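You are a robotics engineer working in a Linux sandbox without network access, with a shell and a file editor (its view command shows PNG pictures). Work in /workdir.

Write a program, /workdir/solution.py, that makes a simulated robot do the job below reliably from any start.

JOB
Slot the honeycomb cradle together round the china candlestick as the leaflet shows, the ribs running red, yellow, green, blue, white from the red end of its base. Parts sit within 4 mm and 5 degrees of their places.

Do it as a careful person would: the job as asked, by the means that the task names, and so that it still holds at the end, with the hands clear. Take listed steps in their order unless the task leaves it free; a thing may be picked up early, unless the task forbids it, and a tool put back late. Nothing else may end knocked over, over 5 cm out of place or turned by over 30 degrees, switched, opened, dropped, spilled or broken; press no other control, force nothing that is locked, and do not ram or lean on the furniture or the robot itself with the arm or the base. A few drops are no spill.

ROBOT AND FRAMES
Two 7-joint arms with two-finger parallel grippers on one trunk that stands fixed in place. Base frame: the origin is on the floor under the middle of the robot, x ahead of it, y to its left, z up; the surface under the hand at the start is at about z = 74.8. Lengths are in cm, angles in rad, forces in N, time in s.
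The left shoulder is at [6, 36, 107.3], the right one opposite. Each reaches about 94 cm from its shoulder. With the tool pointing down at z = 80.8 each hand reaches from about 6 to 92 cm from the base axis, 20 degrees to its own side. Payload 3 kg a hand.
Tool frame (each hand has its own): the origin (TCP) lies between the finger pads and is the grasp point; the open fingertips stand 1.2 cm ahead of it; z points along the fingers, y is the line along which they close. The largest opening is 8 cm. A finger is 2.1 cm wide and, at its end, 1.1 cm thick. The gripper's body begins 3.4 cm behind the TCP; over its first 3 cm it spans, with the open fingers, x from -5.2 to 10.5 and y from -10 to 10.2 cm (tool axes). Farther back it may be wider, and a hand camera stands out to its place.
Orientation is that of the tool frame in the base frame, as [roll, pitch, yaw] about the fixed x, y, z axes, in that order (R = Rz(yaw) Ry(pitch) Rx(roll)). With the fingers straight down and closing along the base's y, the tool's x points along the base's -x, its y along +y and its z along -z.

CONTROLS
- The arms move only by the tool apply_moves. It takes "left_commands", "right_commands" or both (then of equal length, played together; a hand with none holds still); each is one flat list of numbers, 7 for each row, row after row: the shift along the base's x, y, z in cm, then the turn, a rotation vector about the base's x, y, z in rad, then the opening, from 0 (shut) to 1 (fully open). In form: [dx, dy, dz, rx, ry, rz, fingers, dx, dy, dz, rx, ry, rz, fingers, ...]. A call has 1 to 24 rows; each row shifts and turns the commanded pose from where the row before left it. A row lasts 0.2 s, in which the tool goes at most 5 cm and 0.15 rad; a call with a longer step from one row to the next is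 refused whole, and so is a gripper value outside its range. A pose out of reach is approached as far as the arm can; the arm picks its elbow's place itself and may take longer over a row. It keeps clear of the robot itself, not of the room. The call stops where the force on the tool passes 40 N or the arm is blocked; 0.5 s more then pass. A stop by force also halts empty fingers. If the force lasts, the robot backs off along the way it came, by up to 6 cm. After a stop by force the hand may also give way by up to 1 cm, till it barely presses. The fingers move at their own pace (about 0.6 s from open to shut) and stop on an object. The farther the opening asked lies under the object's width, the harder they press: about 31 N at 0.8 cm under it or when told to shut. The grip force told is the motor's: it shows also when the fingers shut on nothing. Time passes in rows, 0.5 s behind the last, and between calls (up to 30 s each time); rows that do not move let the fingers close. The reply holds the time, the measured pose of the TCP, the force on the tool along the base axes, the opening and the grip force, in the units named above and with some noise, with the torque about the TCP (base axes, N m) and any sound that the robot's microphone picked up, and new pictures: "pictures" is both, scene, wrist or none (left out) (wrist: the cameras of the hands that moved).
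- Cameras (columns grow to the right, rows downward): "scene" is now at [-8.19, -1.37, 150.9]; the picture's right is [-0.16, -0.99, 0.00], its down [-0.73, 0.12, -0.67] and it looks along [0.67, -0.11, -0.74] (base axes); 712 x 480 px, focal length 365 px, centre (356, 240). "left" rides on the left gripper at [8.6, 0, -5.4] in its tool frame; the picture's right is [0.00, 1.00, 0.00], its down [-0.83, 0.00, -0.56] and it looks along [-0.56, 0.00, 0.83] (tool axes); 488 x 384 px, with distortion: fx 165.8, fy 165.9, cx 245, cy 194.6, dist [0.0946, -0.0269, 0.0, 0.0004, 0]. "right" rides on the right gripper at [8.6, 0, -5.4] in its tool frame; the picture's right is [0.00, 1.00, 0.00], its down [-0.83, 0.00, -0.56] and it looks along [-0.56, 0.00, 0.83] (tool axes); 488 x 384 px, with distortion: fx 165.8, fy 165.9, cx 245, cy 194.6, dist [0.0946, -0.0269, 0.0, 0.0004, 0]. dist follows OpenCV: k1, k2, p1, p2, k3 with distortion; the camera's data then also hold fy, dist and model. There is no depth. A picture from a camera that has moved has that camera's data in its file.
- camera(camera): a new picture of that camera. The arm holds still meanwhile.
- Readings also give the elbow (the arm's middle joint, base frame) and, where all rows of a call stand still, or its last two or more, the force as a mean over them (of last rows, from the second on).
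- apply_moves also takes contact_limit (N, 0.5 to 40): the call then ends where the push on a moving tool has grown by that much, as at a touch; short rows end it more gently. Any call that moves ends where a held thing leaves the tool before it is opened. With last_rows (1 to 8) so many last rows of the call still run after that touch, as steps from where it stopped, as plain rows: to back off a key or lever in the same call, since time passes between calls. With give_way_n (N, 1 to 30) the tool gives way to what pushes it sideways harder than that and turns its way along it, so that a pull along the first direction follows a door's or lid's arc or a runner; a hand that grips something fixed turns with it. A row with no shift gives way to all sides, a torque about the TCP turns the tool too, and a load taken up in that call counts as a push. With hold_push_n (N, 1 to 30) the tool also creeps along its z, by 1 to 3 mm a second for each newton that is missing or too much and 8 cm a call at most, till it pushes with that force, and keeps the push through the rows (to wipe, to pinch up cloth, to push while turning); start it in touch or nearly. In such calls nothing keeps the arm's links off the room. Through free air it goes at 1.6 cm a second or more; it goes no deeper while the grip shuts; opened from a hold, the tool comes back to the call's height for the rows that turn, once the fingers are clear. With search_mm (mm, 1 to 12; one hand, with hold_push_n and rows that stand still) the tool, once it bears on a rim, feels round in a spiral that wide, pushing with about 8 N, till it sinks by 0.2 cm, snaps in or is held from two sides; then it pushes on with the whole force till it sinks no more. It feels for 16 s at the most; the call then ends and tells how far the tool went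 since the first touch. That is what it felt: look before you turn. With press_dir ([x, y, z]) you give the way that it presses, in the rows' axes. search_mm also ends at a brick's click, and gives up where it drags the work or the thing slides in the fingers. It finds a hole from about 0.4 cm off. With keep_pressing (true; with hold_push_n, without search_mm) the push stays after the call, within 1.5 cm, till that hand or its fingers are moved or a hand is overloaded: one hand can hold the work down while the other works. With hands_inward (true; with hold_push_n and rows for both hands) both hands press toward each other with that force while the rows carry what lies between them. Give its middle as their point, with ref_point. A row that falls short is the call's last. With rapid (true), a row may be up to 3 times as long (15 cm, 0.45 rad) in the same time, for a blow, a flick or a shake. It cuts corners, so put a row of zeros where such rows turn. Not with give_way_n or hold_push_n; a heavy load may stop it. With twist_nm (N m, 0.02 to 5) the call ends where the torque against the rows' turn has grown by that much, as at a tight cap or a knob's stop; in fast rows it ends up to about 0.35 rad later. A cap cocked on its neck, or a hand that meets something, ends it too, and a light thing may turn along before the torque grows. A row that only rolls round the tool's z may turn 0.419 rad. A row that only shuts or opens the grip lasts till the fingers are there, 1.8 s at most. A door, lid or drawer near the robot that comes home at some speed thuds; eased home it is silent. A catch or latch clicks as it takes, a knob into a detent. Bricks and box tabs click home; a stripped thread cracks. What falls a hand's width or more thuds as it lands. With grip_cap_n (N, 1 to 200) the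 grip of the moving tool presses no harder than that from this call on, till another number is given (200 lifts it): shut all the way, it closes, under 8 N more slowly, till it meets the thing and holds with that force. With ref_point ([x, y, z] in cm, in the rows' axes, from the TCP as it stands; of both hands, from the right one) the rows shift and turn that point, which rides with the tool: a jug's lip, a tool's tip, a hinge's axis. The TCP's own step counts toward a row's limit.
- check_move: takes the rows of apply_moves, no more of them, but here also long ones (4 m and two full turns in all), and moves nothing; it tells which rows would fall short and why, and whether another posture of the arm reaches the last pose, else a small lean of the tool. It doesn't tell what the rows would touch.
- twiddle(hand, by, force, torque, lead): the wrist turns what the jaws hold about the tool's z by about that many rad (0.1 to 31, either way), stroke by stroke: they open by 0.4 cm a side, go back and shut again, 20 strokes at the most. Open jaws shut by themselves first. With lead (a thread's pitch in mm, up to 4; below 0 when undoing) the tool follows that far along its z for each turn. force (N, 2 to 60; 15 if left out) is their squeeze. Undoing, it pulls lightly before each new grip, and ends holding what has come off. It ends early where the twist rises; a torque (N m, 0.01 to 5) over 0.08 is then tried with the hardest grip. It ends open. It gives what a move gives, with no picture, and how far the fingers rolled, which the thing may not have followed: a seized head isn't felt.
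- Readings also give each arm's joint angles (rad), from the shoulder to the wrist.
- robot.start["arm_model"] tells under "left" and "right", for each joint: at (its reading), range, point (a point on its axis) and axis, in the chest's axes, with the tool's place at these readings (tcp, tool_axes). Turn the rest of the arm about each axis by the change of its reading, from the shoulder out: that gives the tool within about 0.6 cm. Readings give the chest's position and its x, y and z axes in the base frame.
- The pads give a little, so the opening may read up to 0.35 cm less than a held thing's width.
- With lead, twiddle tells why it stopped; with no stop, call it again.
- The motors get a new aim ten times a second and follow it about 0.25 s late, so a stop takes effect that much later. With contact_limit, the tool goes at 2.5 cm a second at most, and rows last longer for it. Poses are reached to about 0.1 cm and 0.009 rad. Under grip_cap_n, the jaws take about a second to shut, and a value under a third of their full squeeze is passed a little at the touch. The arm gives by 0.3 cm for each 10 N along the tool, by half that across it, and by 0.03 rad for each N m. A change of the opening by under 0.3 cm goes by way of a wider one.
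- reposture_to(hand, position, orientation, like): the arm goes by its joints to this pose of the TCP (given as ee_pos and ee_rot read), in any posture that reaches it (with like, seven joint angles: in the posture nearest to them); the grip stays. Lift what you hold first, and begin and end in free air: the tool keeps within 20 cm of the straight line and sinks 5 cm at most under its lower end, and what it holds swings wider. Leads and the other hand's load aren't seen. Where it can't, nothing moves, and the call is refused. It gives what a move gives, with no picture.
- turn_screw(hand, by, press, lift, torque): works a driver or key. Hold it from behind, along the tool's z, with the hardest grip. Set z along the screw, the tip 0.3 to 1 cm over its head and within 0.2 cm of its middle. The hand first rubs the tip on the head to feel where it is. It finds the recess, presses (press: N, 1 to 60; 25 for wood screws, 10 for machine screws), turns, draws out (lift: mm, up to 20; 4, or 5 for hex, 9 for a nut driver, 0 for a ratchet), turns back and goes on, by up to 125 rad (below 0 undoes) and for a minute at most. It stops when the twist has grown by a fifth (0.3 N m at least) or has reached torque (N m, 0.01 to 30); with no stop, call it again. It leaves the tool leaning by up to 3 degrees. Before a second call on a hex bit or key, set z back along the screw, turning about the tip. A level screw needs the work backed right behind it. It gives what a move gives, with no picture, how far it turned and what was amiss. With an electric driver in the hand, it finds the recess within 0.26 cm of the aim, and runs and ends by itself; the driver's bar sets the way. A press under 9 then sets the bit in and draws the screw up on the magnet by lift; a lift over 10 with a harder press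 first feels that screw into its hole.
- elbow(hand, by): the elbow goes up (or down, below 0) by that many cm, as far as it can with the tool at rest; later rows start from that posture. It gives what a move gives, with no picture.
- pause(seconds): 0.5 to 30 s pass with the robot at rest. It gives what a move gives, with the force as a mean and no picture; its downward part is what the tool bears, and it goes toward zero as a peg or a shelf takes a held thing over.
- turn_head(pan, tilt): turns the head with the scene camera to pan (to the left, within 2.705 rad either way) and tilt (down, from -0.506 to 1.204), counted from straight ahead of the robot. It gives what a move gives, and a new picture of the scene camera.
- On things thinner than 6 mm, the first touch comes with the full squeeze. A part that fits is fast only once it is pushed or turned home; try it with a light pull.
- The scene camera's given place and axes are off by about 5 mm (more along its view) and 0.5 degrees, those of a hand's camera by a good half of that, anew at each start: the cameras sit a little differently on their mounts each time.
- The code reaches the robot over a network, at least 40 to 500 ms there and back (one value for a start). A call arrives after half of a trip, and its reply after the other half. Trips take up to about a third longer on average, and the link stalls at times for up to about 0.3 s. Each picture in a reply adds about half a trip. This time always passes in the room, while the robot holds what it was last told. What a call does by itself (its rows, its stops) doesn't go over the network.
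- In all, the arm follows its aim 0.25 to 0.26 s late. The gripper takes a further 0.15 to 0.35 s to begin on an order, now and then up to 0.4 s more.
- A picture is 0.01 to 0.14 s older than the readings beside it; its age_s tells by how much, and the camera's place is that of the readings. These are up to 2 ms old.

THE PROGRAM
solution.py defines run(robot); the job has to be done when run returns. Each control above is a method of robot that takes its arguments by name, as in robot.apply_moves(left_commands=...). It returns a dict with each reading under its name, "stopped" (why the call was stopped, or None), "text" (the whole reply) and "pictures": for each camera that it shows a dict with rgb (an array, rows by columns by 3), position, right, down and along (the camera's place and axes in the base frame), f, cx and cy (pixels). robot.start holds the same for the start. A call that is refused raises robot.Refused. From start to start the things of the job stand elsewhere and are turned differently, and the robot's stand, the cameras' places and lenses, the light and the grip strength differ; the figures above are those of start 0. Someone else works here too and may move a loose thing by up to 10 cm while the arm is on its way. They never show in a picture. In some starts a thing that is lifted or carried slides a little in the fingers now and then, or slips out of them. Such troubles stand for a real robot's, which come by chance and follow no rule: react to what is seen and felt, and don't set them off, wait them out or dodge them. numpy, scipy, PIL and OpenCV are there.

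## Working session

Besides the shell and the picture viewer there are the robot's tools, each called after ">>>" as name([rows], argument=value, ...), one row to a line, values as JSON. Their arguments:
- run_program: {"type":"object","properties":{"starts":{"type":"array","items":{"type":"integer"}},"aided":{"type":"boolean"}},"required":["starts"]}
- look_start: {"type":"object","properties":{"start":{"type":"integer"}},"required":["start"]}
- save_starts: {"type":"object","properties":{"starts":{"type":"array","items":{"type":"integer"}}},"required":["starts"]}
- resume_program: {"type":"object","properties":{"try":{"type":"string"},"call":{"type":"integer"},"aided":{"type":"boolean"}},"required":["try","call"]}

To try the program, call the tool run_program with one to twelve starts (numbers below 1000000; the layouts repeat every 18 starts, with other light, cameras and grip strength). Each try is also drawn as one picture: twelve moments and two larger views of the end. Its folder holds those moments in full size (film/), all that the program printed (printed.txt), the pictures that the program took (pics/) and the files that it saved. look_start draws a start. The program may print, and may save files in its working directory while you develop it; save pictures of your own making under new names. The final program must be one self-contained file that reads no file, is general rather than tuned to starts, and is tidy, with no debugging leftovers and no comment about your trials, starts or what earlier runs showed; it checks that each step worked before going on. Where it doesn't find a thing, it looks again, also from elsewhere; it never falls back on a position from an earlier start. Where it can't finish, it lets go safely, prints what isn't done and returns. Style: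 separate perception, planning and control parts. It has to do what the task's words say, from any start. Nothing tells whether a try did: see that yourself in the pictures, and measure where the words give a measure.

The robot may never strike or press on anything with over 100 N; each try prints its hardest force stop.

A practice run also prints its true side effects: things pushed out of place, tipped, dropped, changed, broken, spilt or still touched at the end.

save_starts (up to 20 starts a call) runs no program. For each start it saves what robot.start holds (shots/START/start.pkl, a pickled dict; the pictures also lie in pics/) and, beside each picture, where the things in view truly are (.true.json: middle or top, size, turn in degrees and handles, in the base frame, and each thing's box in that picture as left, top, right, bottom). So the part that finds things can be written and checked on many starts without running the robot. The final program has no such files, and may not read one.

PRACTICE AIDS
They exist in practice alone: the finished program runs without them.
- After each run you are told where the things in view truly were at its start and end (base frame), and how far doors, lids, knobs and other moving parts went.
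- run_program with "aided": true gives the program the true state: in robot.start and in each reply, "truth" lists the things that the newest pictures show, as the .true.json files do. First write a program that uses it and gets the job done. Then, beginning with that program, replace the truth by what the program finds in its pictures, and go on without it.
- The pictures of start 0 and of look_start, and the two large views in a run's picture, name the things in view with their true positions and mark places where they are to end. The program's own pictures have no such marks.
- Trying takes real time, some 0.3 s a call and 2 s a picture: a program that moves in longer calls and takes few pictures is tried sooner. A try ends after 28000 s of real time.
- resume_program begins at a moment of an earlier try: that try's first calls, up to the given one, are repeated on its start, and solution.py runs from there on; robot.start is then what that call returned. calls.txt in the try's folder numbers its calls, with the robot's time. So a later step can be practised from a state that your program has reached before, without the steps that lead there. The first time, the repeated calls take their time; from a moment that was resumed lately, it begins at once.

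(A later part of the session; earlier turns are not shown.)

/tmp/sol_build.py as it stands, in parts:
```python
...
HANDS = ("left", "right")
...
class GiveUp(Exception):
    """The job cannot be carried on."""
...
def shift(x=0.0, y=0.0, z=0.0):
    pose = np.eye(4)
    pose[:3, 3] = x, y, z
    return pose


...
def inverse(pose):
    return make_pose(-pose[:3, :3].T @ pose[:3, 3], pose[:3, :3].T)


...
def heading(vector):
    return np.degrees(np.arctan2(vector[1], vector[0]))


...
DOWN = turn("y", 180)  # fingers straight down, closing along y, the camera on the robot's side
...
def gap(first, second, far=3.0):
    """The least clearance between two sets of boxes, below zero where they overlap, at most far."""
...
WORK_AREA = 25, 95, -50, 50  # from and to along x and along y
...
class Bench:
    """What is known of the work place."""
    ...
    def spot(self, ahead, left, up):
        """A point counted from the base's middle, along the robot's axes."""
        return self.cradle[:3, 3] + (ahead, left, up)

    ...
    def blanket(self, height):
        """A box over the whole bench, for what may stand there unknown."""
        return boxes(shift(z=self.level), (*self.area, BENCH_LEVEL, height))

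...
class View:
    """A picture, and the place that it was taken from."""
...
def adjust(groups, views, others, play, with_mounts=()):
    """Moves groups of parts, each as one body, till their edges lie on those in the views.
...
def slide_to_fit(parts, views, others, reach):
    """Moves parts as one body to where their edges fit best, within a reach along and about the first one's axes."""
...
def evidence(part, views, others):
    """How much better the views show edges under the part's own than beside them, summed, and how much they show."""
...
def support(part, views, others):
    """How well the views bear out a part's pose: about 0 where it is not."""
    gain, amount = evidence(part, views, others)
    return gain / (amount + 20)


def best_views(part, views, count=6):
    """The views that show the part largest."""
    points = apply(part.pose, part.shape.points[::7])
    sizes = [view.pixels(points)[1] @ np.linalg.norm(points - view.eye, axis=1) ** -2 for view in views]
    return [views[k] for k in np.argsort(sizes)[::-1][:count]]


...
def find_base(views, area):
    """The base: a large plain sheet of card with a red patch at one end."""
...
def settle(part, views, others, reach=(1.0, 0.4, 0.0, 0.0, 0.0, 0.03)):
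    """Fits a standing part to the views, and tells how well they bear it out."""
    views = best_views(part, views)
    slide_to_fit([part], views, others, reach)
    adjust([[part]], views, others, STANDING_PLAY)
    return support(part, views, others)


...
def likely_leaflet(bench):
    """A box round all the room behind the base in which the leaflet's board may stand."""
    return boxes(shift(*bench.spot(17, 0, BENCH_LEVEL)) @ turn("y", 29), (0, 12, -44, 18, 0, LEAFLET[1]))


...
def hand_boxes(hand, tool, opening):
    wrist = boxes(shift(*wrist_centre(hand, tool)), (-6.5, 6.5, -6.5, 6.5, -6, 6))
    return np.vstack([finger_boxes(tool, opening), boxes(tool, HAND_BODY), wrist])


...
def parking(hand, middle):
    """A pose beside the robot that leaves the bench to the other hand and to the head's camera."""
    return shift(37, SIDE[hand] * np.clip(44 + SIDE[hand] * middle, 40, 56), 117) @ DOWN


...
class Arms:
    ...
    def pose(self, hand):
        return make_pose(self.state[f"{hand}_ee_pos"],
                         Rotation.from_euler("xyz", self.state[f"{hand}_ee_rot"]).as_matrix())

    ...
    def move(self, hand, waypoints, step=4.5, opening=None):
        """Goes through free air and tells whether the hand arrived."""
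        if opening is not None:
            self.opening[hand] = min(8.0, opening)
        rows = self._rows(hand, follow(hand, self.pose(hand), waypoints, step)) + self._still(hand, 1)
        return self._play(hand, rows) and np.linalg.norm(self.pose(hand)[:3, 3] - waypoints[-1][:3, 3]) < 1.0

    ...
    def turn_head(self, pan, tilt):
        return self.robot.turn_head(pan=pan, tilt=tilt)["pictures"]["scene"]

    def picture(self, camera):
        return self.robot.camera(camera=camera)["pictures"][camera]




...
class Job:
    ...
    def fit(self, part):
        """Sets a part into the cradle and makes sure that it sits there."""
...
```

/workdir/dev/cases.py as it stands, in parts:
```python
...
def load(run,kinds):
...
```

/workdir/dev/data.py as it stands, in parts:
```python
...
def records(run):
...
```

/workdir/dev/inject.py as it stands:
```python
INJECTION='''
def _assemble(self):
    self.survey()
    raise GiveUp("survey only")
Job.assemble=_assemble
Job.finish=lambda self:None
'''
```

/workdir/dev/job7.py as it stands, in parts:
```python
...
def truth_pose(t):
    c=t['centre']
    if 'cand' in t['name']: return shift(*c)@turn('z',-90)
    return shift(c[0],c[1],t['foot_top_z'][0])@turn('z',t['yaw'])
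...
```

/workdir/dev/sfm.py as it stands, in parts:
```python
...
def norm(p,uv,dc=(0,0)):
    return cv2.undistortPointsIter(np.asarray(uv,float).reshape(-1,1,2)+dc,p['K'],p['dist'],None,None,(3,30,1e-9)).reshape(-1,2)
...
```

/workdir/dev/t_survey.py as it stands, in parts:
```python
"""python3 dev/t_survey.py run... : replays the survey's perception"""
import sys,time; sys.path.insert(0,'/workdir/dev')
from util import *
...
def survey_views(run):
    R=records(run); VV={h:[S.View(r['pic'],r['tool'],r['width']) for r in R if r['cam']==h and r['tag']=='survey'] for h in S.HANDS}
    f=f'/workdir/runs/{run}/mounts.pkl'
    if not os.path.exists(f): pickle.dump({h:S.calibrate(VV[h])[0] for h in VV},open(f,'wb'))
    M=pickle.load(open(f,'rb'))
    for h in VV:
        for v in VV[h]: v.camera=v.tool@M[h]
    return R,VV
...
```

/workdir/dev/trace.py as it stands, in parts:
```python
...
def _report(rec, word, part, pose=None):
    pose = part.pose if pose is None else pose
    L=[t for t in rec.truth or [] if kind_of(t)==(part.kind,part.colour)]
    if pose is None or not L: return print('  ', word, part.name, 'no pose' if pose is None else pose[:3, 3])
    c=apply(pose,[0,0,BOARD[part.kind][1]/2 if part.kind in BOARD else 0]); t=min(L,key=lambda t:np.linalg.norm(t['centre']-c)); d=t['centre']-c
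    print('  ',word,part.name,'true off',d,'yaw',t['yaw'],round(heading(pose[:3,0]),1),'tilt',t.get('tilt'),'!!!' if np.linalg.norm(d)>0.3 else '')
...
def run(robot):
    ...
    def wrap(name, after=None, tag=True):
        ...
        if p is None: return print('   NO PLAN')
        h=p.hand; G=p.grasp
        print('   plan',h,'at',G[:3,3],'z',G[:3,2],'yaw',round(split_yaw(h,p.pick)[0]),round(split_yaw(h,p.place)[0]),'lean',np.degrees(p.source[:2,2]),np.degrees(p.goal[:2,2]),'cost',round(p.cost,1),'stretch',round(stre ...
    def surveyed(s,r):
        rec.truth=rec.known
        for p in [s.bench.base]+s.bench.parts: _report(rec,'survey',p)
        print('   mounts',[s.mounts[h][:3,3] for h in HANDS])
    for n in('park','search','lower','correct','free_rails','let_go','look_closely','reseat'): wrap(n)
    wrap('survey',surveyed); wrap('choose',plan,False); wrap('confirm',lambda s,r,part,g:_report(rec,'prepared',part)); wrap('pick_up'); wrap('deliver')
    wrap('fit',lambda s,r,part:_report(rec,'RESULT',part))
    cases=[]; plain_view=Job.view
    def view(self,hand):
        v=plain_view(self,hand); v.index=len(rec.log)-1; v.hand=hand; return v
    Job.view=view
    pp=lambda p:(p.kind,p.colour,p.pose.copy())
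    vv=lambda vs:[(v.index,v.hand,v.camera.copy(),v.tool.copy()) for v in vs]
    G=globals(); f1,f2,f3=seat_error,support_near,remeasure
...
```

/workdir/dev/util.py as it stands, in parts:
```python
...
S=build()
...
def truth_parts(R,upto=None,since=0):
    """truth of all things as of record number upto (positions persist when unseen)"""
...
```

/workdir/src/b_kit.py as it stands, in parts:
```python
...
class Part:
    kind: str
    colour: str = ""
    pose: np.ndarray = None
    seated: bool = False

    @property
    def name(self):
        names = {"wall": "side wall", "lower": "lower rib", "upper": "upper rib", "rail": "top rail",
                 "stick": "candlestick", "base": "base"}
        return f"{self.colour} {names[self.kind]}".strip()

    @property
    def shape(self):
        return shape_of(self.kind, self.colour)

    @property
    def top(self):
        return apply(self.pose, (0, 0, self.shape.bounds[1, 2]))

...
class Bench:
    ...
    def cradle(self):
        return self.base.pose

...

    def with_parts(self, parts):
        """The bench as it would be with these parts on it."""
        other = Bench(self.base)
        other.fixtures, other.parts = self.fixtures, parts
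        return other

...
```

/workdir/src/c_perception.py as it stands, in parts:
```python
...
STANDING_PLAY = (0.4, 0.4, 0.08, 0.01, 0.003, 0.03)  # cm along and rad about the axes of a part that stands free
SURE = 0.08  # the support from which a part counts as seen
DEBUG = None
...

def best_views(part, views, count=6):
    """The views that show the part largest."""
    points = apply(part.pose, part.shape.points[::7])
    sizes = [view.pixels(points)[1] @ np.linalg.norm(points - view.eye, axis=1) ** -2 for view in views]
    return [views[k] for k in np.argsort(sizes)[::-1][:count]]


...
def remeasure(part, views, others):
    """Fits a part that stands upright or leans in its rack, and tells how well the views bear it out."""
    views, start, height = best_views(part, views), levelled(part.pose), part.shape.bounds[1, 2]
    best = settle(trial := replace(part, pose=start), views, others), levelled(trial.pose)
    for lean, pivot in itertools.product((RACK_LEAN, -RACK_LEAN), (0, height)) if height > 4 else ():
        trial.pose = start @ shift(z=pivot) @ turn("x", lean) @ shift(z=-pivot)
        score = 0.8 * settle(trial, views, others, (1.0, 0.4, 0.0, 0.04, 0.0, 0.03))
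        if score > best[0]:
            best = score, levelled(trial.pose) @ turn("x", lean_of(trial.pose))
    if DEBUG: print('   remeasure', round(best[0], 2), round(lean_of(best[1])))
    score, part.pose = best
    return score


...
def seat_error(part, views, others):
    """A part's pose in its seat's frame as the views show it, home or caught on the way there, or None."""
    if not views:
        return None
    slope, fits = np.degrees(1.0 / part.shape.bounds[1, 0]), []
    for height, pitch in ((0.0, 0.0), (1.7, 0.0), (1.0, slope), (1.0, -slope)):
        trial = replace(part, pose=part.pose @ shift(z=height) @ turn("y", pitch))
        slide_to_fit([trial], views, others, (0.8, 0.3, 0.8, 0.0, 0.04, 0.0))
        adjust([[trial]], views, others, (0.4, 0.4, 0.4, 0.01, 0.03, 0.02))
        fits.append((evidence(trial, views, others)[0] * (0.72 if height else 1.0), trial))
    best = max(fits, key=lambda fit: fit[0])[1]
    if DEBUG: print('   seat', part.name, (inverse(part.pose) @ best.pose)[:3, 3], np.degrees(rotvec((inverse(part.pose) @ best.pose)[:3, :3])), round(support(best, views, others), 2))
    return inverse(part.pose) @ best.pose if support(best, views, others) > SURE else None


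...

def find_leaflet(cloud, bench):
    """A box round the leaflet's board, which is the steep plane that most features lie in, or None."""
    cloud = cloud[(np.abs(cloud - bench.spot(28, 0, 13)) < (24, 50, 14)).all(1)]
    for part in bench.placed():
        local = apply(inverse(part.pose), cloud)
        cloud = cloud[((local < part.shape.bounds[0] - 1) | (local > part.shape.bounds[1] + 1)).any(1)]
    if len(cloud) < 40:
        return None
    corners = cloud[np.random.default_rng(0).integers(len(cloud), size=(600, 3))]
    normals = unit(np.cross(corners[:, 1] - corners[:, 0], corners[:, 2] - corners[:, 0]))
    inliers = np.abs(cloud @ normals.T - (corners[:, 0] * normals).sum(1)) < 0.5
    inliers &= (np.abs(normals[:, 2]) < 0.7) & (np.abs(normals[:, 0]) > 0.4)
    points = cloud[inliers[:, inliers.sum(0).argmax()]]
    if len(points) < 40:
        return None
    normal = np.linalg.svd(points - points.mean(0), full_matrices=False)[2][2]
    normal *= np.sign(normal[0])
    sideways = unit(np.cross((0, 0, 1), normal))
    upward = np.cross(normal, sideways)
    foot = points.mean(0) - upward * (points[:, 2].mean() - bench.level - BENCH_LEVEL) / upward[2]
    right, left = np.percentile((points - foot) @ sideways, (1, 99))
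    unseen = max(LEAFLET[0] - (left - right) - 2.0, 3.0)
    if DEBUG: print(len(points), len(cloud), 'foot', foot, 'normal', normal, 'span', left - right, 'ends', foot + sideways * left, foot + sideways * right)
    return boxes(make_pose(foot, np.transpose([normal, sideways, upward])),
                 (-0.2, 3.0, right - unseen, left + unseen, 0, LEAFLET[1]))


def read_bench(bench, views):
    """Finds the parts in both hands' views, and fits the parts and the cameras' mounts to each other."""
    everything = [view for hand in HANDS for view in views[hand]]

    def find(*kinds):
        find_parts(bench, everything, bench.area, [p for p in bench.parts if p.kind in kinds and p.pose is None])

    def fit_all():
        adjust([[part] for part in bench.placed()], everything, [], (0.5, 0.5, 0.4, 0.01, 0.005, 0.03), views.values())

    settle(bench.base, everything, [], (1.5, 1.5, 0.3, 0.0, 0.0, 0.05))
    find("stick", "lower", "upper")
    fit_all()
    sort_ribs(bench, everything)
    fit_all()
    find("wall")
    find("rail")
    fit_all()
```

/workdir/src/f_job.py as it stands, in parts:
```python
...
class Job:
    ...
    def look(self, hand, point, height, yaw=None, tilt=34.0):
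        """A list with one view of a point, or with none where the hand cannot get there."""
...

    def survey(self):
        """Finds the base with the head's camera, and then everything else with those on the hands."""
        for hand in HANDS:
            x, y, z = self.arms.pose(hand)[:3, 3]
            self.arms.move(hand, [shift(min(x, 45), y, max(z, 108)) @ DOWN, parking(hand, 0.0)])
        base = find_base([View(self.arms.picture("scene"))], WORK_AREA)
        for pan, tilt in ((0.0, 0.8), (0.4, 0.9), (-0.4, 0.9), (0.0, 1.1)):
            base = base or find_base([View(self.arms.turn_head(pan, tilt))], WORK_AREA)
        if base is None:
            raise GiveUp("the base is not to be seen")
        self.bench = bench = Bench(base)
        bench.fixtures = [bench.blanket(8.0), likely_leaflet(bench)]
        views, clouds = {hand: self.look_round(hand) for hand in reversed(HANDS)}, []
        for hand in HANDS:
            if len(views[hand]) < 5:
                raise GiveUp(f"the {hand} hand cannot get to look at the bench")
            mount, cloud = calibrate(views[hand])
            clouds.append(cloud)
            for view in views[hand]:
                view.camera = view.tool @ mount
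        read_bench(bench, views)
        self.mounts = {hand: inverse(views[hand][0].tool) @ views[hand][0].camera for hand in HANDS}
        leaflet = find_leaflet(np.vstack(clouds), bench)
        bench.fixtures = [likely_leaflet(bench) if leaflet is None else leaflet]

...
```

View /workdir/v/a.png

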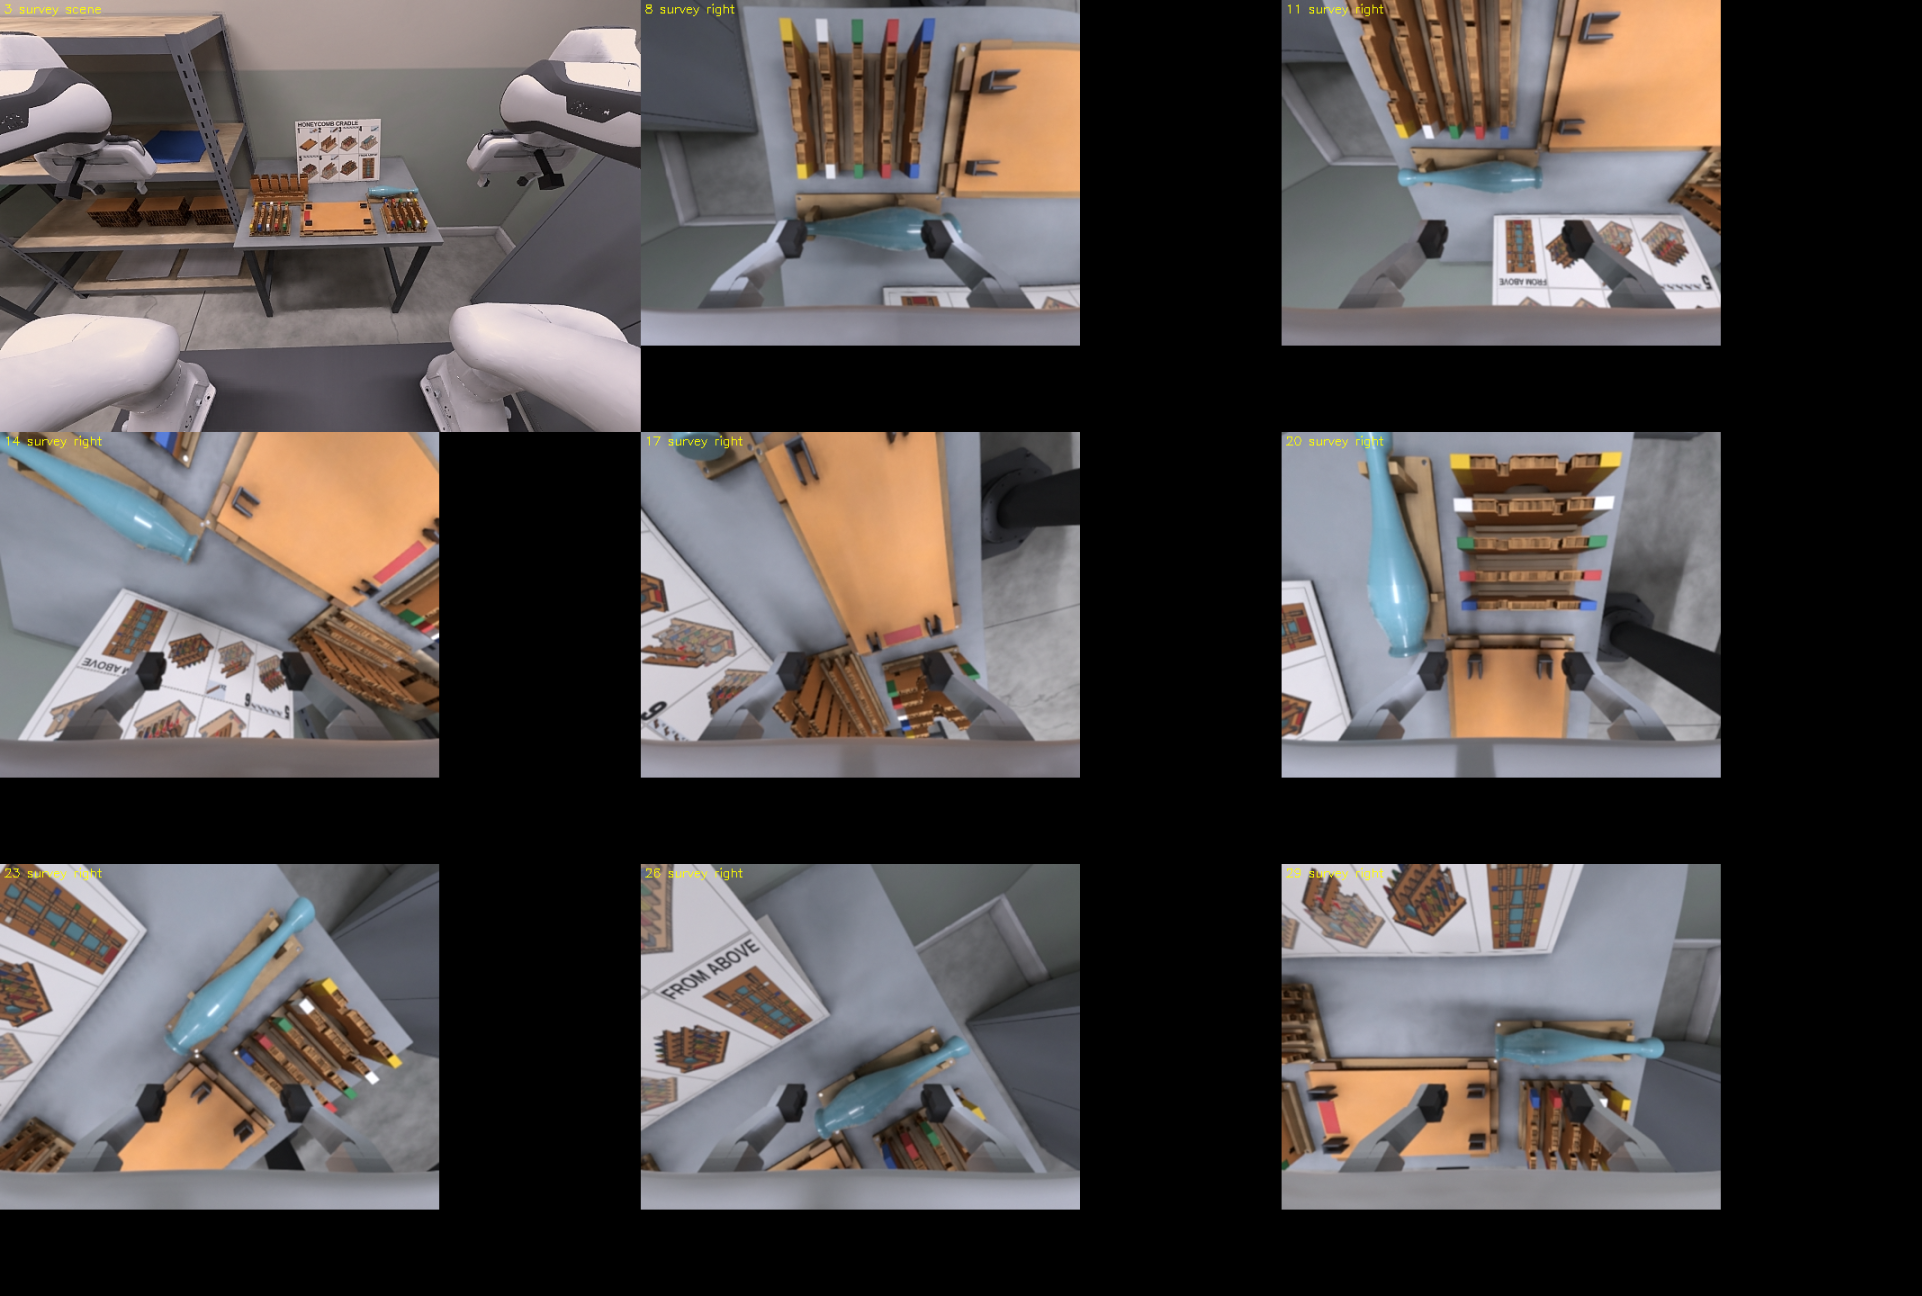

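```bash
cd /workdir; ls runs/*/log.pkl | sed 's/runs.//;s/.log.pkl//' | tr '\n' ' '; cat > dev/t_base.py <<'EOF'
import sys,time; sys.path.insert(0,'/workdir/dev')
from t_survey import *
for run in sys.argv[1:]:
    R,VV=survey_views(run); n=max(k for k,r in enumerate(R) if r['tag']=='survey')+1
    P=truth_parts(R,n); T=[p for p in P if p.kind=='base'][0]; E=VV['left']+VV['right']
    sc=[r for r in R if r['cam']=='scene' and r['tag']=='survey']
    base=S.find_base([S.View(sc[0]['pic'])],S.WORK_AREA); B=S.Bench(base); t=time.time()
    b=S.find_base(E,(*base.pose[0,3]+(-24,24),*base.pose[1,3]+(-30,30))); e1=b.pose[:3,3]-T.pose[:3,3]; h=S.heading(b.pose[:3,0])
    s=S.settle(b,E,[],(1.0,1.0,0.3,0,0,0.05)); e2=b.pose[:3,3]-T.pose[:3,3]
    w=[]
    for d in ((1,0),(-1,0),(2,0),(-2,0),(0,1),(0,-1),(0,2),(0,-2)):
        q=S.replace(b,pose=b.pose@S.shift(*d)); V=S.best_views(q,E); S.adjust([[q]],V,[],S.STANDING_PLAY); w.append(S.support(q,V,[]))
    print(run,'head',base.pose[:2,3]-T.pose[:2,3],'hands',e1[:2],round(h),'settled',e2,round(s,2),'wrong',np.array(w),round(time.time()-t),flush=True)
EOF
L=$(ls runs | grep -E "^014"); python3 dev/t_base.py $(echo $L | cut -d' ' -f1-6) > /tmp/a.txt & python3 dev/t_base.py $(echo $L | cut -d' ' -f7-12) > /tmp/b.txt; wait; cat /tmp/a.txt /tmp/b.txt
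```

```text
007_start0 007_start1 007_start14 007_start15 007_start4 007_start7 008_start11 008_start3 008_start6 009_start16 009_start3 010_start19 010_start20 010_start22 010_start23 010_start24 010_start26 010_start29 010_start32 010_start36 011_start21 011_start23 011_start25 011_start26 011_start27 011_start28 011_start30 011_start31 011_start34 011_start35 012_start21 012_start29 012_start33 013_start37 013_start38 013_start39 013_start40 013_start41 013_start42 013_start43 013_start44 013_start45 013_start46 013_start47 014_start48 014_start49 014_start50 014_start51 014_start52 014_start53 014_start54 014_start55 014_start56 014_start57 014_start58 014_start59 014_start48 head [2.9 0.1] hands [0.1 0.1] -90 settled [ 0.01  0.07 -0.04] 0.24 wrong [0.15 0.15 0.11 0.11 0.07 0.1  0.08 0.08] 3
014_start49 head [2.2 0.3] hands [-0. -0.] -90 settled [-0.    0.05  0.05] 0.25 wrong [0.15 0.16 0.12 0.13 0.11 0.11 0.07 0.08] 3
014_start50 head [0.1 0.1] hands [-0.1  0.1] -90 settled [0.01 0.01 0.02] 0.24 wrong [0.14 0.14 0.12 0.14 0.12 0.1  0.07 0.07] 3
014_start51 head [1.1 1.5] hands [-0.1  0.1] -90 settled [0.01 0.05 0.02] 0.26 wrong [0.15 0.16 0.13 0.13 0.1  0.13 0.08 0.08] 3
014_start52 head [-0.3  1.5] hands [0.1 0.1] -90 settled [ 0.02  0.05 -0.05] 0.21 wrong [0.12 0.13 0.1  0.12 0.12 0.1  0.06 0.07] 3
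014_start53 head [-0.5  0.5] hands [-0.1  0.1] -90 settled [0.03 0.06 0.01] 0.25 wrong [0.15 0.15 0.12 0.14 0.13 0.12 0.08 0.08] 2
014_start54 head [-2.3 -0.1] hands [-0.1  0.1] -90 settled [0.02 0.04 0.05] 0.25 wrong [0.14 0.14 0.13 0.13 0.11 0.11 0.08 0.08] 3
014_start55 head [0.5 0.3] hands [0.1 0.1] -90 settled [ 0.02  0.05 -0.05] 0.24 wrong [0.16 0.15 0.12 0.12 0.13 0.1  0.09 0.07] 3
014_start56 head [-0.1  0.5] hands [0. 0.] -90 settled [ 0.    0.02 -0.03] 0.21 wrong [0.11 0.12 0.09 0.11 0.11 0.1  0.06 0.07] 3
014_start57 head [0.3 0.3] hands [0.1 0.1] -90 settled [-0.    0.07 -0.1 ] 0.22 wrong [0.12 0.13 0.1  0.11 0.12 0.12 0.07 0.07] 3
014_start58 head [-0.3  0.1] hands [-0.   0.1] -90 settled [ 0.03  0.04 -0.02] 0.25 wrong [0.15 0.15 0.12 0.14 0.13 0.12 0.08 0.08] 3
014_start59 head [ 0.3 -0.3] hands [0.1 0.1] -90 settled [ 0.01  0.01 -0.01] 0.25 wrong [0.15 0.16 0.11 0.13 0.12 0.12 0.06 0.08] 3
```

```bash
cd /workdir; cat dev/cases.py; cat dev/t_seat.py | head -40; ls runs/*/cases.pkl | wc -l
```

```text
from util import *
from sol import *
def load(run,kinds):
    L=pickle.load(open(f'/workdir/runs/{run}/log.pkl','rb')); out=[]
    for kind,p,vs,others in pickle.load(open(f'/workdir/runs/{run}/cases.pkl','rb')):
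        if kind not in kinds or not vs: continue
        views=[]
        for i,h,cam,tool in vs:
            pic=L[i]['reply']['pictures'][h]; v=View(dict(pic,rgb=cv2.imdecode(pic['rgb'],1)),tool,[e['reply'][h+'_grip_width'] for e in L[:i+1] if h+'_grip_width' in e['reply']][-1]); v.camera=cam; v.index=i; views.append(v)
        part=Part(*p); T=[t for i,*_ in vs for t in L[i]['reply'].get('truth') or [] if kind_of(t)==p[:2]]
        t=min(T,key=lambda t:np.linalg.norm(truth_pose(t)[:3,3]-part.pose[:3,3])) if T else None
        out.append((part,views,[Part(*o) for o in others],t))
    return out
R10=[f'010_start{s}' for s in (36,19,20,22,23,24,25,26,29,32)]
R11=[f'011_start{s}' for s in (29,25,23,26,21,27,28,30,31,33,34,35)]
import sys,time; sys.path.insert(0,'/workdir/dev')
from cases import *
import collections
def A(part,seat,views,others): return seat_error(replace(part,pose=seat),views,others)
def B(part,seat,views,others):
    best=None
    for k,slide in enumerate((False,True)):
        trial=replace(part,pose=seat)
        if slide: slide_to_fit([trial], views, others, (0.8, 0.3, 0.8, 0.0, 0.04, 0.0))
        adjust([[trial]], views, others, (0.4, 0.4, 0.4, 0.01, 0.015, 0.02))
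        s=support(trial,views,others)*(1 if slide else 1.08)
        if best is None or s>best[0]: best=s,trial
    return inverse(seat)@best[1].pose if best[0]>SURE else None
out=collections.defaultdict(list)
for run in R10:
    for part,views,others,t in load(run,['seat']):
        true=truth_pose(t)
        if (true[:3,0]@part.pose[:3,0])<0: true=true@turn('z',180)
        half=part.shape.bounds[1,0]
        for name,D in (('0',np.eye(4)),('z.5',shift(z=.5)),('end.9',shift(z=.45)@turn('y',-np.degrees(.45/half))),('z1.6',shift(z=1.6))):
            seat=true@inverse(D)
            for f in (A,):
                e=f(part,seat,views,others)
                P=np.array([(-half,0,0),(0,0,0),(half,0,0)])
                out[part.kind,name,f.__name__].append(np.full(5,np.nan) if e is None else np.r_[(apply(e,P)-P)[:,2].max(),e[2,3],e[0,3],e[1,3],0])
for k in sorted(out):
    a=np.array(out[k]); ok=~np.isnan(a[:,0])
    print(k,len(a),'none',(~ok).sum(),*(f'{n} {np.percentile(a[ok,i],[0,50,100])}' for i,n in enumerate(('zmax','zmid','x','y')) if ok.any()))
50
```

```bash
cd /workdir; cat > dev/t_along.py <<'EOF'
import sys,time; sys.path.insert(0,'/workdir/dev')
from cases import *
import collections
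def along(part,views,others):
    out=[]
    for way in np.arange(-10,10.1,2):
        trial=replace(part,pose=part.pose@shift(way))
        slide_to_fit([trial],views,others,(1.0,0,0,0,0,0))
        out.append((evidence(trial,views,others)[0],(inverse(part.pose)@trial.pose)[0,3]))
    return np.array(out)
res=collections.defaultdict(list); t=time.time(); n=0
for run in sys.argv[1:]:
  for what in ('settle','seat'):
    for part,views,others,tr in load(run,[what]):
        if tr is None or part.kind not in ('rail','wall','lower') or abs(tr.get('tilt') or 0)>2 or (part.kind=='lower' and part.colour!='white'): continue
        true=truth_pose(tr); p=replace(part,pose=true); adjust([[p]],views,others,(0.4,0.4,0.4,0.01,0.01,0.02))
        own=evidence(p,views,others)[0]; o=along(p,views,others); n+=1
        far=o[np.abs(o[:,1])>0.6]; k=far[:,0].argmax()
        res[what,part.kind].append((round(far[k,0]/own,2),round(far[k,1],1),run[-2:]))
for k in res: print(k,len(res[k]),sorted(res[k],reverse=True)[:8], 'median',np.median([r[0] for r in res[k]]))
print((time.time()-t)/n)
EOF
L=$(ls runs/*/log.pkl | sed 's/runs.//;s/.log.pkl//' | grep -E "^01[13]"); python3 dev/t_along.py $(echo $L | cut -d' ' -f1-10) > /tmp/a.txt 2>&1 & python3 dev/t_along.py $(echo $L | cut -d' ' -f11-) > /tmp/b.txt 2>&1; wait; cat /tmp/a.txt /tmp/b.txt
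```

```text
('settle', 'rail') 19 [(0.91, -1.2, '30'), (0.9, -1.5, '31'), (0.89, 1.0, '21'), (0.88, 1.0, '35'), (0.88, 1.0, '21'), (0.87, -1.0, '31'), (0.87, -1.3, '28'), (0.86, 1.0, '27')] median 0.85
('settle', 'wall') 18 [(0.91, -4.5, '34'), (0.9, -4.5, '31'), (0.87, -4.5, '30'), (0.86, -4.5, '21'), (0.85, -4.5, '35'), (0.85, -4.5, '31'), (0.85, -4.5, '26'), (0.85, -4.5, '23')] median 0.83
('settle', 'lower') 9 [(0.6, 1.7, '27'), (0.56, 1.9, '21'), (0.55, -1.7, '26'), (0.55, -1.8, '31'), (0.54, 1.8, '30'), (0.54, -1.7, '28'), (0.52, -1.7, '34'), (0.51, -1.7, '23')] median 0.54
('seat', 'wall') 18 [(0.9, -4.5, '28'), (0.89, -4.5, '35'), (0.87, -4.5, '21'), (0.86, -4.5, '34'), (0.84, -4.5, '31'), (0.83, -4.5, '30'), (0.83, -4.5, '27'), (0.82, -4.5, '35')] median 0.82
('seat', 'lower') 9 [(0.75, 1.8, '26'), (0.73, -1.6, '35'), (0.72, 1.8, '23'), (0.71, -1.6, '28'), (0.7, 1.8, '31'), (0.7, -1.8, '21'), (0.64, 1.6, '30'), (0.63, 1.9, '34')] median 0.7
('seat', 'rail') 18 [(0.92, -2.2, '34'), (0.9, 1.0, '35'), (0.9, -2.0, '28'), (0.88, -1.0, '28'), (0.88, -1.0, '27'), (0.88, -1.3, '26'), (0.88, -2.2, '31'), (0.87, -2.3, '23')] median 0.855
0.6676755580273304
('settle', 'wall') 22 [(0.85, -4.5, '44'), (0.85, -4.5, '42'), (0.85, -4.5, '39'), (0.84, -4.5, '44'), (0.84, -4.5, '42'), (0.84, -4.5, '38'), (0.83, -4.5, '43'), (0.82, -4.5, '46')] median 0.82
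('settle', 'lower') 11 [(0.6, 1.6, '40'), (0.58, 1.8, '45'), (0.58, 1.7, '42'), (0.58, -1.7, '44'), (0.55, -1.7, '38'), (0.54, -1.7, '41'), (0.53, 1.7, '39'), (0.53, -1.8, '43')] median 0.54
('settle', 'rail') 24 [(0.95, 7.0, '45'), (0.9, -1.0, '42'), (0.89, 1.0, '42'), (0.87, 2.0, '43'), (0.86, 1.0, '47'), (0.86, -1.2, '37'), (0.85, 1.0, '46'), (0.85, 1.0, '42')] median 0.835
('seat', 'wall') 22 [(0.89, -4.5, '40'), (0.89, -4.5, '39'), (0.87, -4.5, '42'), (0.86, -4.5, '46'), (0.84, -4.5, '45'), (0.83, -4.5, '47'), (0.83, -4.5, '39'), (0.83, -4.5, '38')] median 0.82
('seat', 'lower') 11 [(0.83, 2.0, '44'), (0.78, 1.8, '38'), (0.77, 2.0, '41'), (0.74, -1.6, '42'), (0.73, -1.6, '46'), (0.73, -1.6, '39'), (0.7, 1.6, '37'), (0.69, 1.8, '47')] median 0.73
('seat', 'rail') 22 [(0.92, -2.2, '42'), (0.92, -2.3, '40'), (0.91, -2.3, '40'), (0.9, 1.8, '42'), (0.89, -3.2, '46'), (0.88, -2.2, '44'), (0.87, 3.0, '37'), (0.87, 2.3, '39')] median 0.865
0.6470220770154681
```

```bash
cd /workdir; for d in runs/013_start3* runs/013_start4[0-7] runs/014*; do echo -n "${d#runs/} "; grep -h "foot" $d/dev.txt | cut -c1-150; done; grep -h "survey base" runs/013*/dev.txt | head -3
```

```text
013_start37 844 893 foot [ 93.19 -23.57  74.  ] normal [ 0.86  0.03 -0.5 ] span 37.26775281922427 ends [92.49 -6.21 74.  ] [ 93.99 -43.44  74.  ]
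013_start38 848 885 foot [ 86.89 -22.31  74.06] normal [ 0.86  0.08 -0.51] span 36.16789179411396 ends [85.41 -6.88 74.06] [ 88.87 -42.88  74.06]
013_start39 876 962 foot [ 81.38 -12.6   74.01] normal [ 0.87  0.07 -0.49] span 35.81143231450686 ends [80.15  2.03 74.01] [ 83.14 -33.65  74.01]
013_start40 1115 1177 foot [ 88.25 -17.32  73.92] normal [ 0.86  0.11 -0.5 ] span 37.04826136629768 ends [86.03 -0.47 73.92] [ 90.85 -37.2   73.92]
013_start41 997 1075 foot [ 79.49 -21.86  74.03] normal [ 0.86 -0.05 -0.5 ] span 37.75986081548286 ends [80.46 -3.72 74.03] [ 78.44 -41.43  74.03]
013_start42 673 714 foot [ 86.8  -13.86  74.06] normal [ 0.86 -0.06 -0.5 ] span 35.98570504018583 ends [88.    2.71 74.06] [ 85.4  -33.18  74.06]
013_start43 1002 1101 foot [ 89.2  -15.39  74.03] normal [ 0.86 -0.08 -0.5 ] span 37.132801150211904 ends [90.66 -0.25 74.03] [ 87.1  -37.22  74.03]
013_start44 597 681 foot [ 85.95 -10.53  74.09] normal [ 0.88  0.   -0.48] span 37.103388228587114 ends [85.87  7.9  74.09] [ 86.03 -29.21  74.09]
013_start45 702 751 foot [ 90.62 -19.75  74.  ] normal [ 0.87 -0.01 -0.5 ] span 35.79438551539723 ends [90.83 -6.02 74.  ] [ 90.27 -41.81  74.  ]
013_start46 1201 1265 foot [85.23 -9.81 73.93] normal [ 0.86  0.08 -0.5 ] span 37.58620634335297 ends [83.78  6.74 73.93] [ 87.06 -30.7   73.93]
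013_start47 748 786 foot [ 65.25 -13.85  73.97] normal [ 0.86  0.09 -0.5 ] span 36.27660878682972 ends [63.59  1.8  73.97] [ 67.42 -34.28  73.97]
014_start48 892 957 foot [94.4  -9.23 74.05] normal [ 0.87  0.03 -0.5 ] span 37.81386705326843 ends [93.8   7.3  74.05] [ 95.16 -30.49  74.05]
014_start49 949 1010 foot [ 83.11 -21.64  73.95] normal [ 0.86  0.08 -0.5 ] span 37.113073577753376 ends [81.58 -4.62 73.95] [ 84.9  -41.58  73.95]
014_start50 987 1040 foot [ 82.77 -25.22  74.04] normal [ 0.87 -0.   -0.49] span 37.523556436187015 ends [82.82 -7.38 74.04] [ 82.72 -44.9   74.04]
014_start51 851 919 foot [88.63 -9.12 74.06] normal [ 0.86 -0.04 -0.51] span 37.77375230873941 ends [89.47  8.46 74.06] [ 87.67 -29.27  74.06]
014_start52 882 935 foot [ 86.63 -11.13  74.01] normal [ 0.87  0.02 -0.49] span 37.325698189122384 ends [86.2   6.13 74.01] [ 87.12 -31.18  74.01]
014_start53 970 1030 foot [ 78.4  -12.67  74.06] normal [ 0.87  0.05 -0.5 ] span 36.54684631599933 ends [77.53  3.75 74.06] [ 79.47 -32.75  74.06]
014_start54 724 785 foot [ 81.08 -22.92  73.94] normal [ 0.87 -0.07 -0.5 ] span 37.29609117321016 ends [82.49 -4.95 73.94] [ 79.56 -42.13  73.94]
014_start55 948 1014 foot [ 93.12 -21.85  73.99] normal [ 0.87  0.03 -0.5 ] span 37.217595081090856 ends [92.49 -5.7  73.99] [ 93.95 -42.89  73.99]
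014_start56 662 706 foot [ 86.89 -20.66  74.05] normal [ 0.86  0.08 -0.51] span 35.60043154703015 ends [85.56 -6.97 74.05] [ 89.01 -42.4   74.05]
014_start57 639 700 foot [ 81.49 -12.29  74.08] normal [ 0.86  0.07 -0.5 ] span 35.945797452999855 ends [80.27  2.37 74.08] [ 83.24 -33.45  74.08]
014_start58 1110 1184 foot [ 88.24 -16.74  74.03] normal [ 0.86  0.11 -0.49] span 37.23200959973748 ends [86.1  -0.46 74.03] [ 90.95 -37.38  74.03]
014_start59 947 986 foot [ 79.6  -22.1   74.03] normal [ 0.87 -0.05 -0.49] span 37.3180032149788 ends [80.69 -4.2  74.03] [ 78.42 -41.45  74.03]
   survey base true off [-0.04 -0.05  0.  ] yaw -90.0 -89.9 tilt 0 
   survey base true off [-0.03 -0.03 -0.06] yaw -90.0 -90.0 tilt 0 
   survey base true off [-0.01 -0.04 -0.01] yaw -90.0 -90.0 tilt 0 
```

```bash
cd /workdir; cat > dev/t_gap.py <<'EOF'
import sys,time; sys.path.insert(0,'/workdir/dev')
from util import *
from sol import *
for run in sys.argv[1:]:
    R=records(run); sc=[r for r in R if r['cam']=='scene' and r['tag']=='survey']
    base=S.find_base([S.View(sc[0]['pic'])],S.WORK_AREA); B=S.Bench(base)
    g=[gap(hand_boxes(r['cam'],r['tool'],8),likely_leaflet(B),20) for r in R if r['cam']!='scene' and r['tag']=='survey']
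    print(run,np.round(g,0))
EOF
python3 dev/t_gap.py 014_start48 014_start52 014_start53 014_start50 013_start47
```

```text
014_start48 [13. 18.  9. 14. 15. 13.  7. 11. 12. 20. 18. 18. 14. 20. 15. 13.  7. 12. 12. 20.]
014_start52 [13. 18.  9. 14. 15. 13.  7. 12. 12. 20. 13. 18.  8. 14. 15. 13.  7. 11. 12. 20.]
014_start53 [13. 18.  7. 14. 16. 13.  9. 12. 12. 20. 13. 18.  7. 14. 15. 13.  2. 12. 12. 20.]
014_start50 [13. 18.  7. 14. 15. 13.  2. 12. 12. 20. 13. 18. 10. 16. 15. 13.  7. 12. 12. 20.]
013_start47 [14. 18.  7. 14. 15. 13.  2. 10. 12. 20. 13. 18.  7. 14. 15. 13.  2. 10. 12. 20.]
```

```bash
cd /workdir; cp -r src dev/src_v12; python3 - <<'EOF'
import re
p='/workdir/src/c_perception.py'; s=open(p).read()
s=s.replace('''def best_views(part, views, count=6):''','''def slide_along(part, views, others, play):
    """Moves a part to where it fits best along its own line, anywhere on which its long edges would fit."""
    trials = {way: replace(part, pose=part.pose @ shift(way)) for way in range(-10, 11, 2)}
    for trial in trials.values():
        slide_to_fit([trial], views, others, (1.0, 0.0, 0.0, 0.0, 0.0, 0.0))
    best = max(trials, key=lambda way: evidence(trials[way], views, others)[0] - ALONG * abs(np.sign(way)))
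    if best:
        part.pose = trials[best].pose
        adjust([[part]], views, others, play)


def best_views(part, views, count=6):''')
s=s.replace('''    best = max(trials, key=lambda way: evidence(trials[way], views, others)[0] - ALONG * abs(np.sign(way)))
''','''    gains = {way: max(evidence(trial, views, others)[0], 0.0) for way, trial in trials.items()}
    best = max(trials, key=lambda way: 0.96 * gains[way] if way else gains[way] + 0.5)
''')
s=s.replace('''    score, part.pose = best
    return score
''','''    part.pose = best[1]
    slide_along(part, views, others, STANDING_PLAY)
    return support(part, views, others)
''')
s=s.replace('''        adjust([[trial]], views, others, (0.4, 0.4, 0.4, 0.01, 0.03, 0.02))
''','''        adjust([[trial]], views, others, SEATED_PLAY)
''')
s=s.replace('''    best = max(fits, key=lambda fit: fit[0])[1]
''','''    best = max(fits, key=lambda fit: fit[0])[1]
    slide_along(best, views, others, SEATED_PLAY)
''')
s=s.replace('''SURE = 0.08''','''SEATED_PLAY = (0.4, 0.4, 0.4, 0.01, 0.03, 0.02)  # the same for one that has been set into the cradle
SURE = 0.08''')
s=s.replace('''    settle(bench.base, everything, [], (1.5, 1.5, 0.3, 0.0, 0.0, 0.05))
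''','''    bench.base = find_base(everything, bench.surroundings) or bench.base
    settle(bench.base, everything, [], (1.0, 1.0, 0.3, 0.0, 0.0, 0.05))
''')
open(p,'w').write(s)
p='/workdir/src/b_kit.py'; s=open(p).read()
s=s.replace('''    def with_parts(self''','''    @property
    def surroundings(self):
        """The same for the base and what lies close round it."""
        return (*self.cradle[0, 3] + (-24, 24), *self.cradle[1, 3] + (-28, 28))

    def with_parts(self''')
open(p,'w').write(s)
EOF
cat > dev/t_along2.py <<'EOF'
import sys,time; sys.path.insert(0,'/workdir/dev')
from cases import *
import collections
res=collections.defaultdict(list); rng=np.random.default_rng(0)
for run in sys.argv[1:]:
  for what in ('settle','seat'):
    for part,views,others,tr in load(run,[what]):
        if tr is None or (part.colour and part.colour not in ('white','red')): continue
        true=truth_pose(tr)
        if part.kind!='stick' and abs(tr.get('tilt') or 0)>2: continue
        for way in (0,rng.choice([-1,1])*rng.uniform(1.2,9)):
            p=replace(part,pose=part.pose@shift(way))
            if what=='settle': s=remeasure(p,views,others); got=p.pose if s>SURE else None
            else: e=seat_error(p,views,others); got=None if e is None else p.pose@e
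            res[what,part.kind,way!=0].append((np.inf if got is None else round(np.linalg.norm((got-true)[:2,3]),2),round(way,1),run[-2:]))
for k in sorted(res): print(k,len(res[k]),'none',sum(np.isinf(r[0]) for r in res[k]),sorted([r for r in res[k] if np.isfinite(r[0])],reverse=True)[:4])
EOF
L=$(ls runs/*/log.pkl | sed 's/runs.//;s/.log.pkl//' | grep -E "^01[13]"); time (python3 dev/t_along2.py $(echo $L | cut -d' ' -f1-10) > /tmp/a.txt 2>&1 & python3 dev/t_along2.py $(echo $L | cut -d' ' -f11-) > /tmp/b.txt 2>&1; wait); cat /tmp/a.txt /tmp/b.txt
```

```text
Still running in the background as job /tmp/bash_jobs.1000/ffd78919696a (pid 2162).
```

```bash
cd /workdir; python3 - <<'EOF'
p='/workdir/src/f_job.py'; s=open(p).read()
old=s[s.index('    def survey(self):'):s.index('        views, clouds = {hand')]
new='''    def locate_base(self):
        """Finds the base with the head's camera, and then more exactly from above.  All else counts as unknown."""
        for hand in HANDS:
            x, y, z = self.arms.pose(hand)[:3, 3]
            self.arms.move(hand, [shift(min(x, 45), y, max(z, 108)) @ DOWN, parking(hand, 0.0)])
        base = find_base([View(self.arms.picture("scene"))], WORK_AREA)
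        for pan, tilt in ((0.0, 0.8), (0.4, 0.9), (-0.4, 0.9), (0.0, 1.1)):
            base = base or find_base([View(self.arms.turn_head(pan, tilt))], WORK_AREA)
        if base is None:
            raise GiveUp("the base is not to be seen")
        self.bench = unknown_bench(base)
        views = self.look("right", self.bench.spot(0, 0, 0), 27.0, 0.0)
        self.bench = unknown_bench(views and find_base(views, self.bench.surroundings) or base)

    def survey(self):
        """Finds all the parts, and how the cameras sit on the hands."""
        self.locate_base()
        bench = self.bench
'''
s=s.replace(old,new)
open(p,'w').write(s)
p='/workdir/src/c_perception.py'; s=open(p).read()
s=s.replace('''def find_leaflet(''','''def unknown_bench(base):
    """The bench round a base, with room set aside for all that may stand on it."""
    bench = Bench(base)
    bench.fixtures = [bench.blanket(8.0), likely_leaflet(bench)]
    return bench


def find_leaflet(''')
open(p,'w').write(s)
p='/workdir/dev/trace.py'; s=open(p).read()
s=s.replace("wrap('survey',surveyed);","wrap('locate_base',lambda s,r:_report(rec,'located',s.bench.base)); wrap('survey',surveyed);")
open(p,'w').write(s)
EOF
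sed -i "s/r\['cam'\]=='scene' and r\['tag'\]=='survey'/r['cam']=='scene' and r['tag'] in ('survey','locate_base')/" dev/t_survey.py dev/t_base.py; echo "INJECTION=''" > dev/inject.py
```

```text
(no output)
```

```bash
cat /tmp/bash_jobs.1000/ffd78919696a/stdout /tmp/bash_jobs.1000/ffd78919696a/stderr
```

```text
('seat', 'lower', False) 18 none 0 [(0.3, 0, '31'), (0.3, 0, '23'), (0.2, 0, '35'), (0.19, 0, '26')]
('seat', 'lower', True) 18 none 6 [(0.31, -7.7, '23'), (0.28, -5.6, '31'), (0.26, -9.0, '26'), (0.2, 8.3, '31')]
('seat', 'rail', False) 18 none 0 [(0.19, 0, '31'), (0.19, 0, '30'), (0.17, 0, '28'), (0.16, 0, '34')]
('seat', 'rail', True) 18 none 0 [(0.52, -1.2, '31'), (0.49, -1.3, '27'), (0.29, 7.2, '31'), (0.22, 2.4, '23')]
('seat', 'stick', False) 15 none 0 [(0.29, 0, '31'), (0.2, 0, '35'), (0.19, 0, '30'), (0.17, 0, '34')]
('seat', 'stick', True) 15 none 11 [(1.3, 2.7, '31'), (0.55, 3.4, '28'), (0.3, 8.5, '27'), (0.08, 8.3, '34')]
('seat', 'upper', False) 18 none 0 [(0.1, 0, '27'), (0.08, 0, '34'), (0.08, 0, '34'), (0.08, 0, '28')]
('seat', 'upper', True) 18 none 0 [(0.22, 9.0, '21'), (0.12, 6.9, '27'), (0.12, -4.2, '21'), (0.11, 4.1, '28')]
('seat', 'wall', False) 18 none 0 [(0.13, 0, '27'), (0.11, 0, '21'), (0.1, 0, '30'), (0.1, 0, '26')]
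('seat', 'wall', True) 18 none 1 [(4.17, -7.4, '35'), (1.08, 2.2, '28'), (1.08, 1.9, '34'), (0.72, -1.7, '34')]
('settle', 'lower', False) 18 none 0 [(0.09, 0, '23'), (0.08, 0, '21'), (0.07, 0, '31'), (0.07, 0, '23')]
('settle', 'lower', True) 18 none 1 [(2.66, 5.3, '23'), (1.18, 3.5, '26'), (1.17, 2.6, '31'), (1.14, 8.7, '27')]
('settle', 'rail', False) 19 none 0 [(0.23, 0, '27'), (0.16, 0, '27'), (0.15, 0, '31'), (0.14, 0, '30')]
('settle', 'rail', True) 19 none 0 [(1.25, 2.3, '31'), (0.5, -1.5, '21'), (0.18, 3.1, '31'), (0.15, 3.8, '23')]
('settle', 'stick', False) 9 none 0 [(0.09, 0, '23'), (0.07, 0, '35'), (0.04, 0, '27'), (0.04, 0, '26')]
('settle', 'stick', True) 9 none 4 [(0.63, 4.4, '30'), (0.51, 4.6, '28'), (0.23, 5.4, '21'), (0.21, 6.4, '31')]
('settle', 'upper', False) 18 none 0 [(0.09, 0, '26'), (0.08, 0, '27'), (0.08, 0, '23'), (0.08, 0, '23')]
('settle', 'upper', True) 18 none 0 [(2.69, 8.7, '34'), (1.19, 5.7, '23'), (1.13, 7.0, '31'), (1.08, -8.5, '23')]
('settle', 'wall', False) 18 none 0 [(0.09, 0, '34'), (0.09, 0, '26'), (0.08, 0, '27'), (0.08, 0, '26')]
('settle', 'wall', True) 18 none 3 [(5.11, 5.8, '34'), (4.83, 1.6, '26'), (2.27, 1.5, '21'), (1.41, 6.9, '27')]
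('seat', 'lower', False) 22 none 0 [(0.22, 0, '44'), (0.21, 0, '37'), (0.17, 0, '39'), (0.16, 0, '42')]
('seat', 'lower', True) 22 none 6 [(5.87, 6.1, '38'), (0.57, 1.5, '47'), (0.21, -7.7, '38'), (0.18, 8.3, '44')]
('seat', 'rail', False) 22 none 0 [(0.21, 0, '42'), (0.17, 0, '40'), (0.17, 0, '38'), (0.17, 0, '37')]
('seat', 'rail', True) 22 none 0 [(0.33, 3.9, '42'), (0.3, -4.7, '38'), (0.28, -8.0, '45'), (0.18, 7.9, '46')]
('seat', 'stick', False) 20 none 0 [(0.27, 0, '46'), (0.23, 0, '46'), (0.23, 0, '37'), (0.22, 0, '45')]
('seat', 'stick', True) 20 none 15 [(1.0, 2.2, '44'), (0.87, 1.9, '43'), (0.71, -1.4, '37'), (0.6, 1.7, '45')]
('seat', 'upper', False) 22 none 0 [(0.12, 0, '45'), (0.11, 0, '43'), (0.1, 0, '45'), (0.08, 0, '38')]
('seat', 'upper', True) 22 none 0 [(0.32, 9.0, '47'), (0.28, 8.9, '43'), (0.11, -8.0, '44'), (0.1, 7.1, '39')]
('seat', 'wall', False) 22 none 0 [(0.14, 0, '42'), (0.11, 0, '47'), (0.1, 0, '41'), (0.09, 0, '47')]
('seat', 'wall', True) 22 none 1 [(1.15, 2.2, '41'), (1.03, 1.9, '44'), (0.49, 3.0, '40'), (0.48, -3.0, '38')]
('settle', 'lower', False) 22 none 0 [(0.11, 0, '47'), (0.07, 0, '42'), (0.07, 0, '38'), (0.06, 0, '44')]
('settle', 'lower', True) 22 none 5 [(1.2, -7.4, '45'), (1.09, 7.7, '42'), (1.08, 7.4, '46'), (0.96, 5.3, '38')]
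('settle', 'rail', False) 24 none 0 [(0.28, 0, '38'), (0.2, 0, '38'), (0.16, 0, '47'), (0.16, 0, '42')]
('settle', 'rail', True) 24 none 0 [(1.36, 2.3, '42'), (1.34, 2.3, '43'), (1.25, 2.2, '42'), (1.05, -2.2, '47')]
('settle', 'stick', False) 11 none 0 [(0.12, 0, '38'), (0.09, 0, '47'), (0.07, 0, '44'), (0.07, 0, '40')]
('settle', 'stick', True) 11 none 7 [(1.1, 8.7, '44'), (0.64, 4.6, '41'), (0.3, 1.3, '40'), (0.12, 4.9, '47')]
('settle', 'upper', False) 22 none 0 [(0.09, 0, '44'), (0.09, 0, '44'), (0.07, 0, '45'), (0.07, 0, '41')]
('settle', 'upper', True) 22 none 0 [(2.74, 7.6, '37'), (2.66, -4.5, '47'), (2.62, 8.5, '39'), (1.23, -8.9, '40')]
('settle', 'wall', False) 22 none 0 [(0.13, 0, '40'), (0.13, 0, '37'), (0.1, 0, '40'), (0.1, 0, '37')]
('settle', 'wall', True) 22 none 3 [(4.9, -1.9, '46'), (4.46, -3.5, '47'), (2.32, 7.2, '47'), (1.98, 2.1, '40')]

real	9m55.315s
user	19m16.940s
sys	0m1.957s
```

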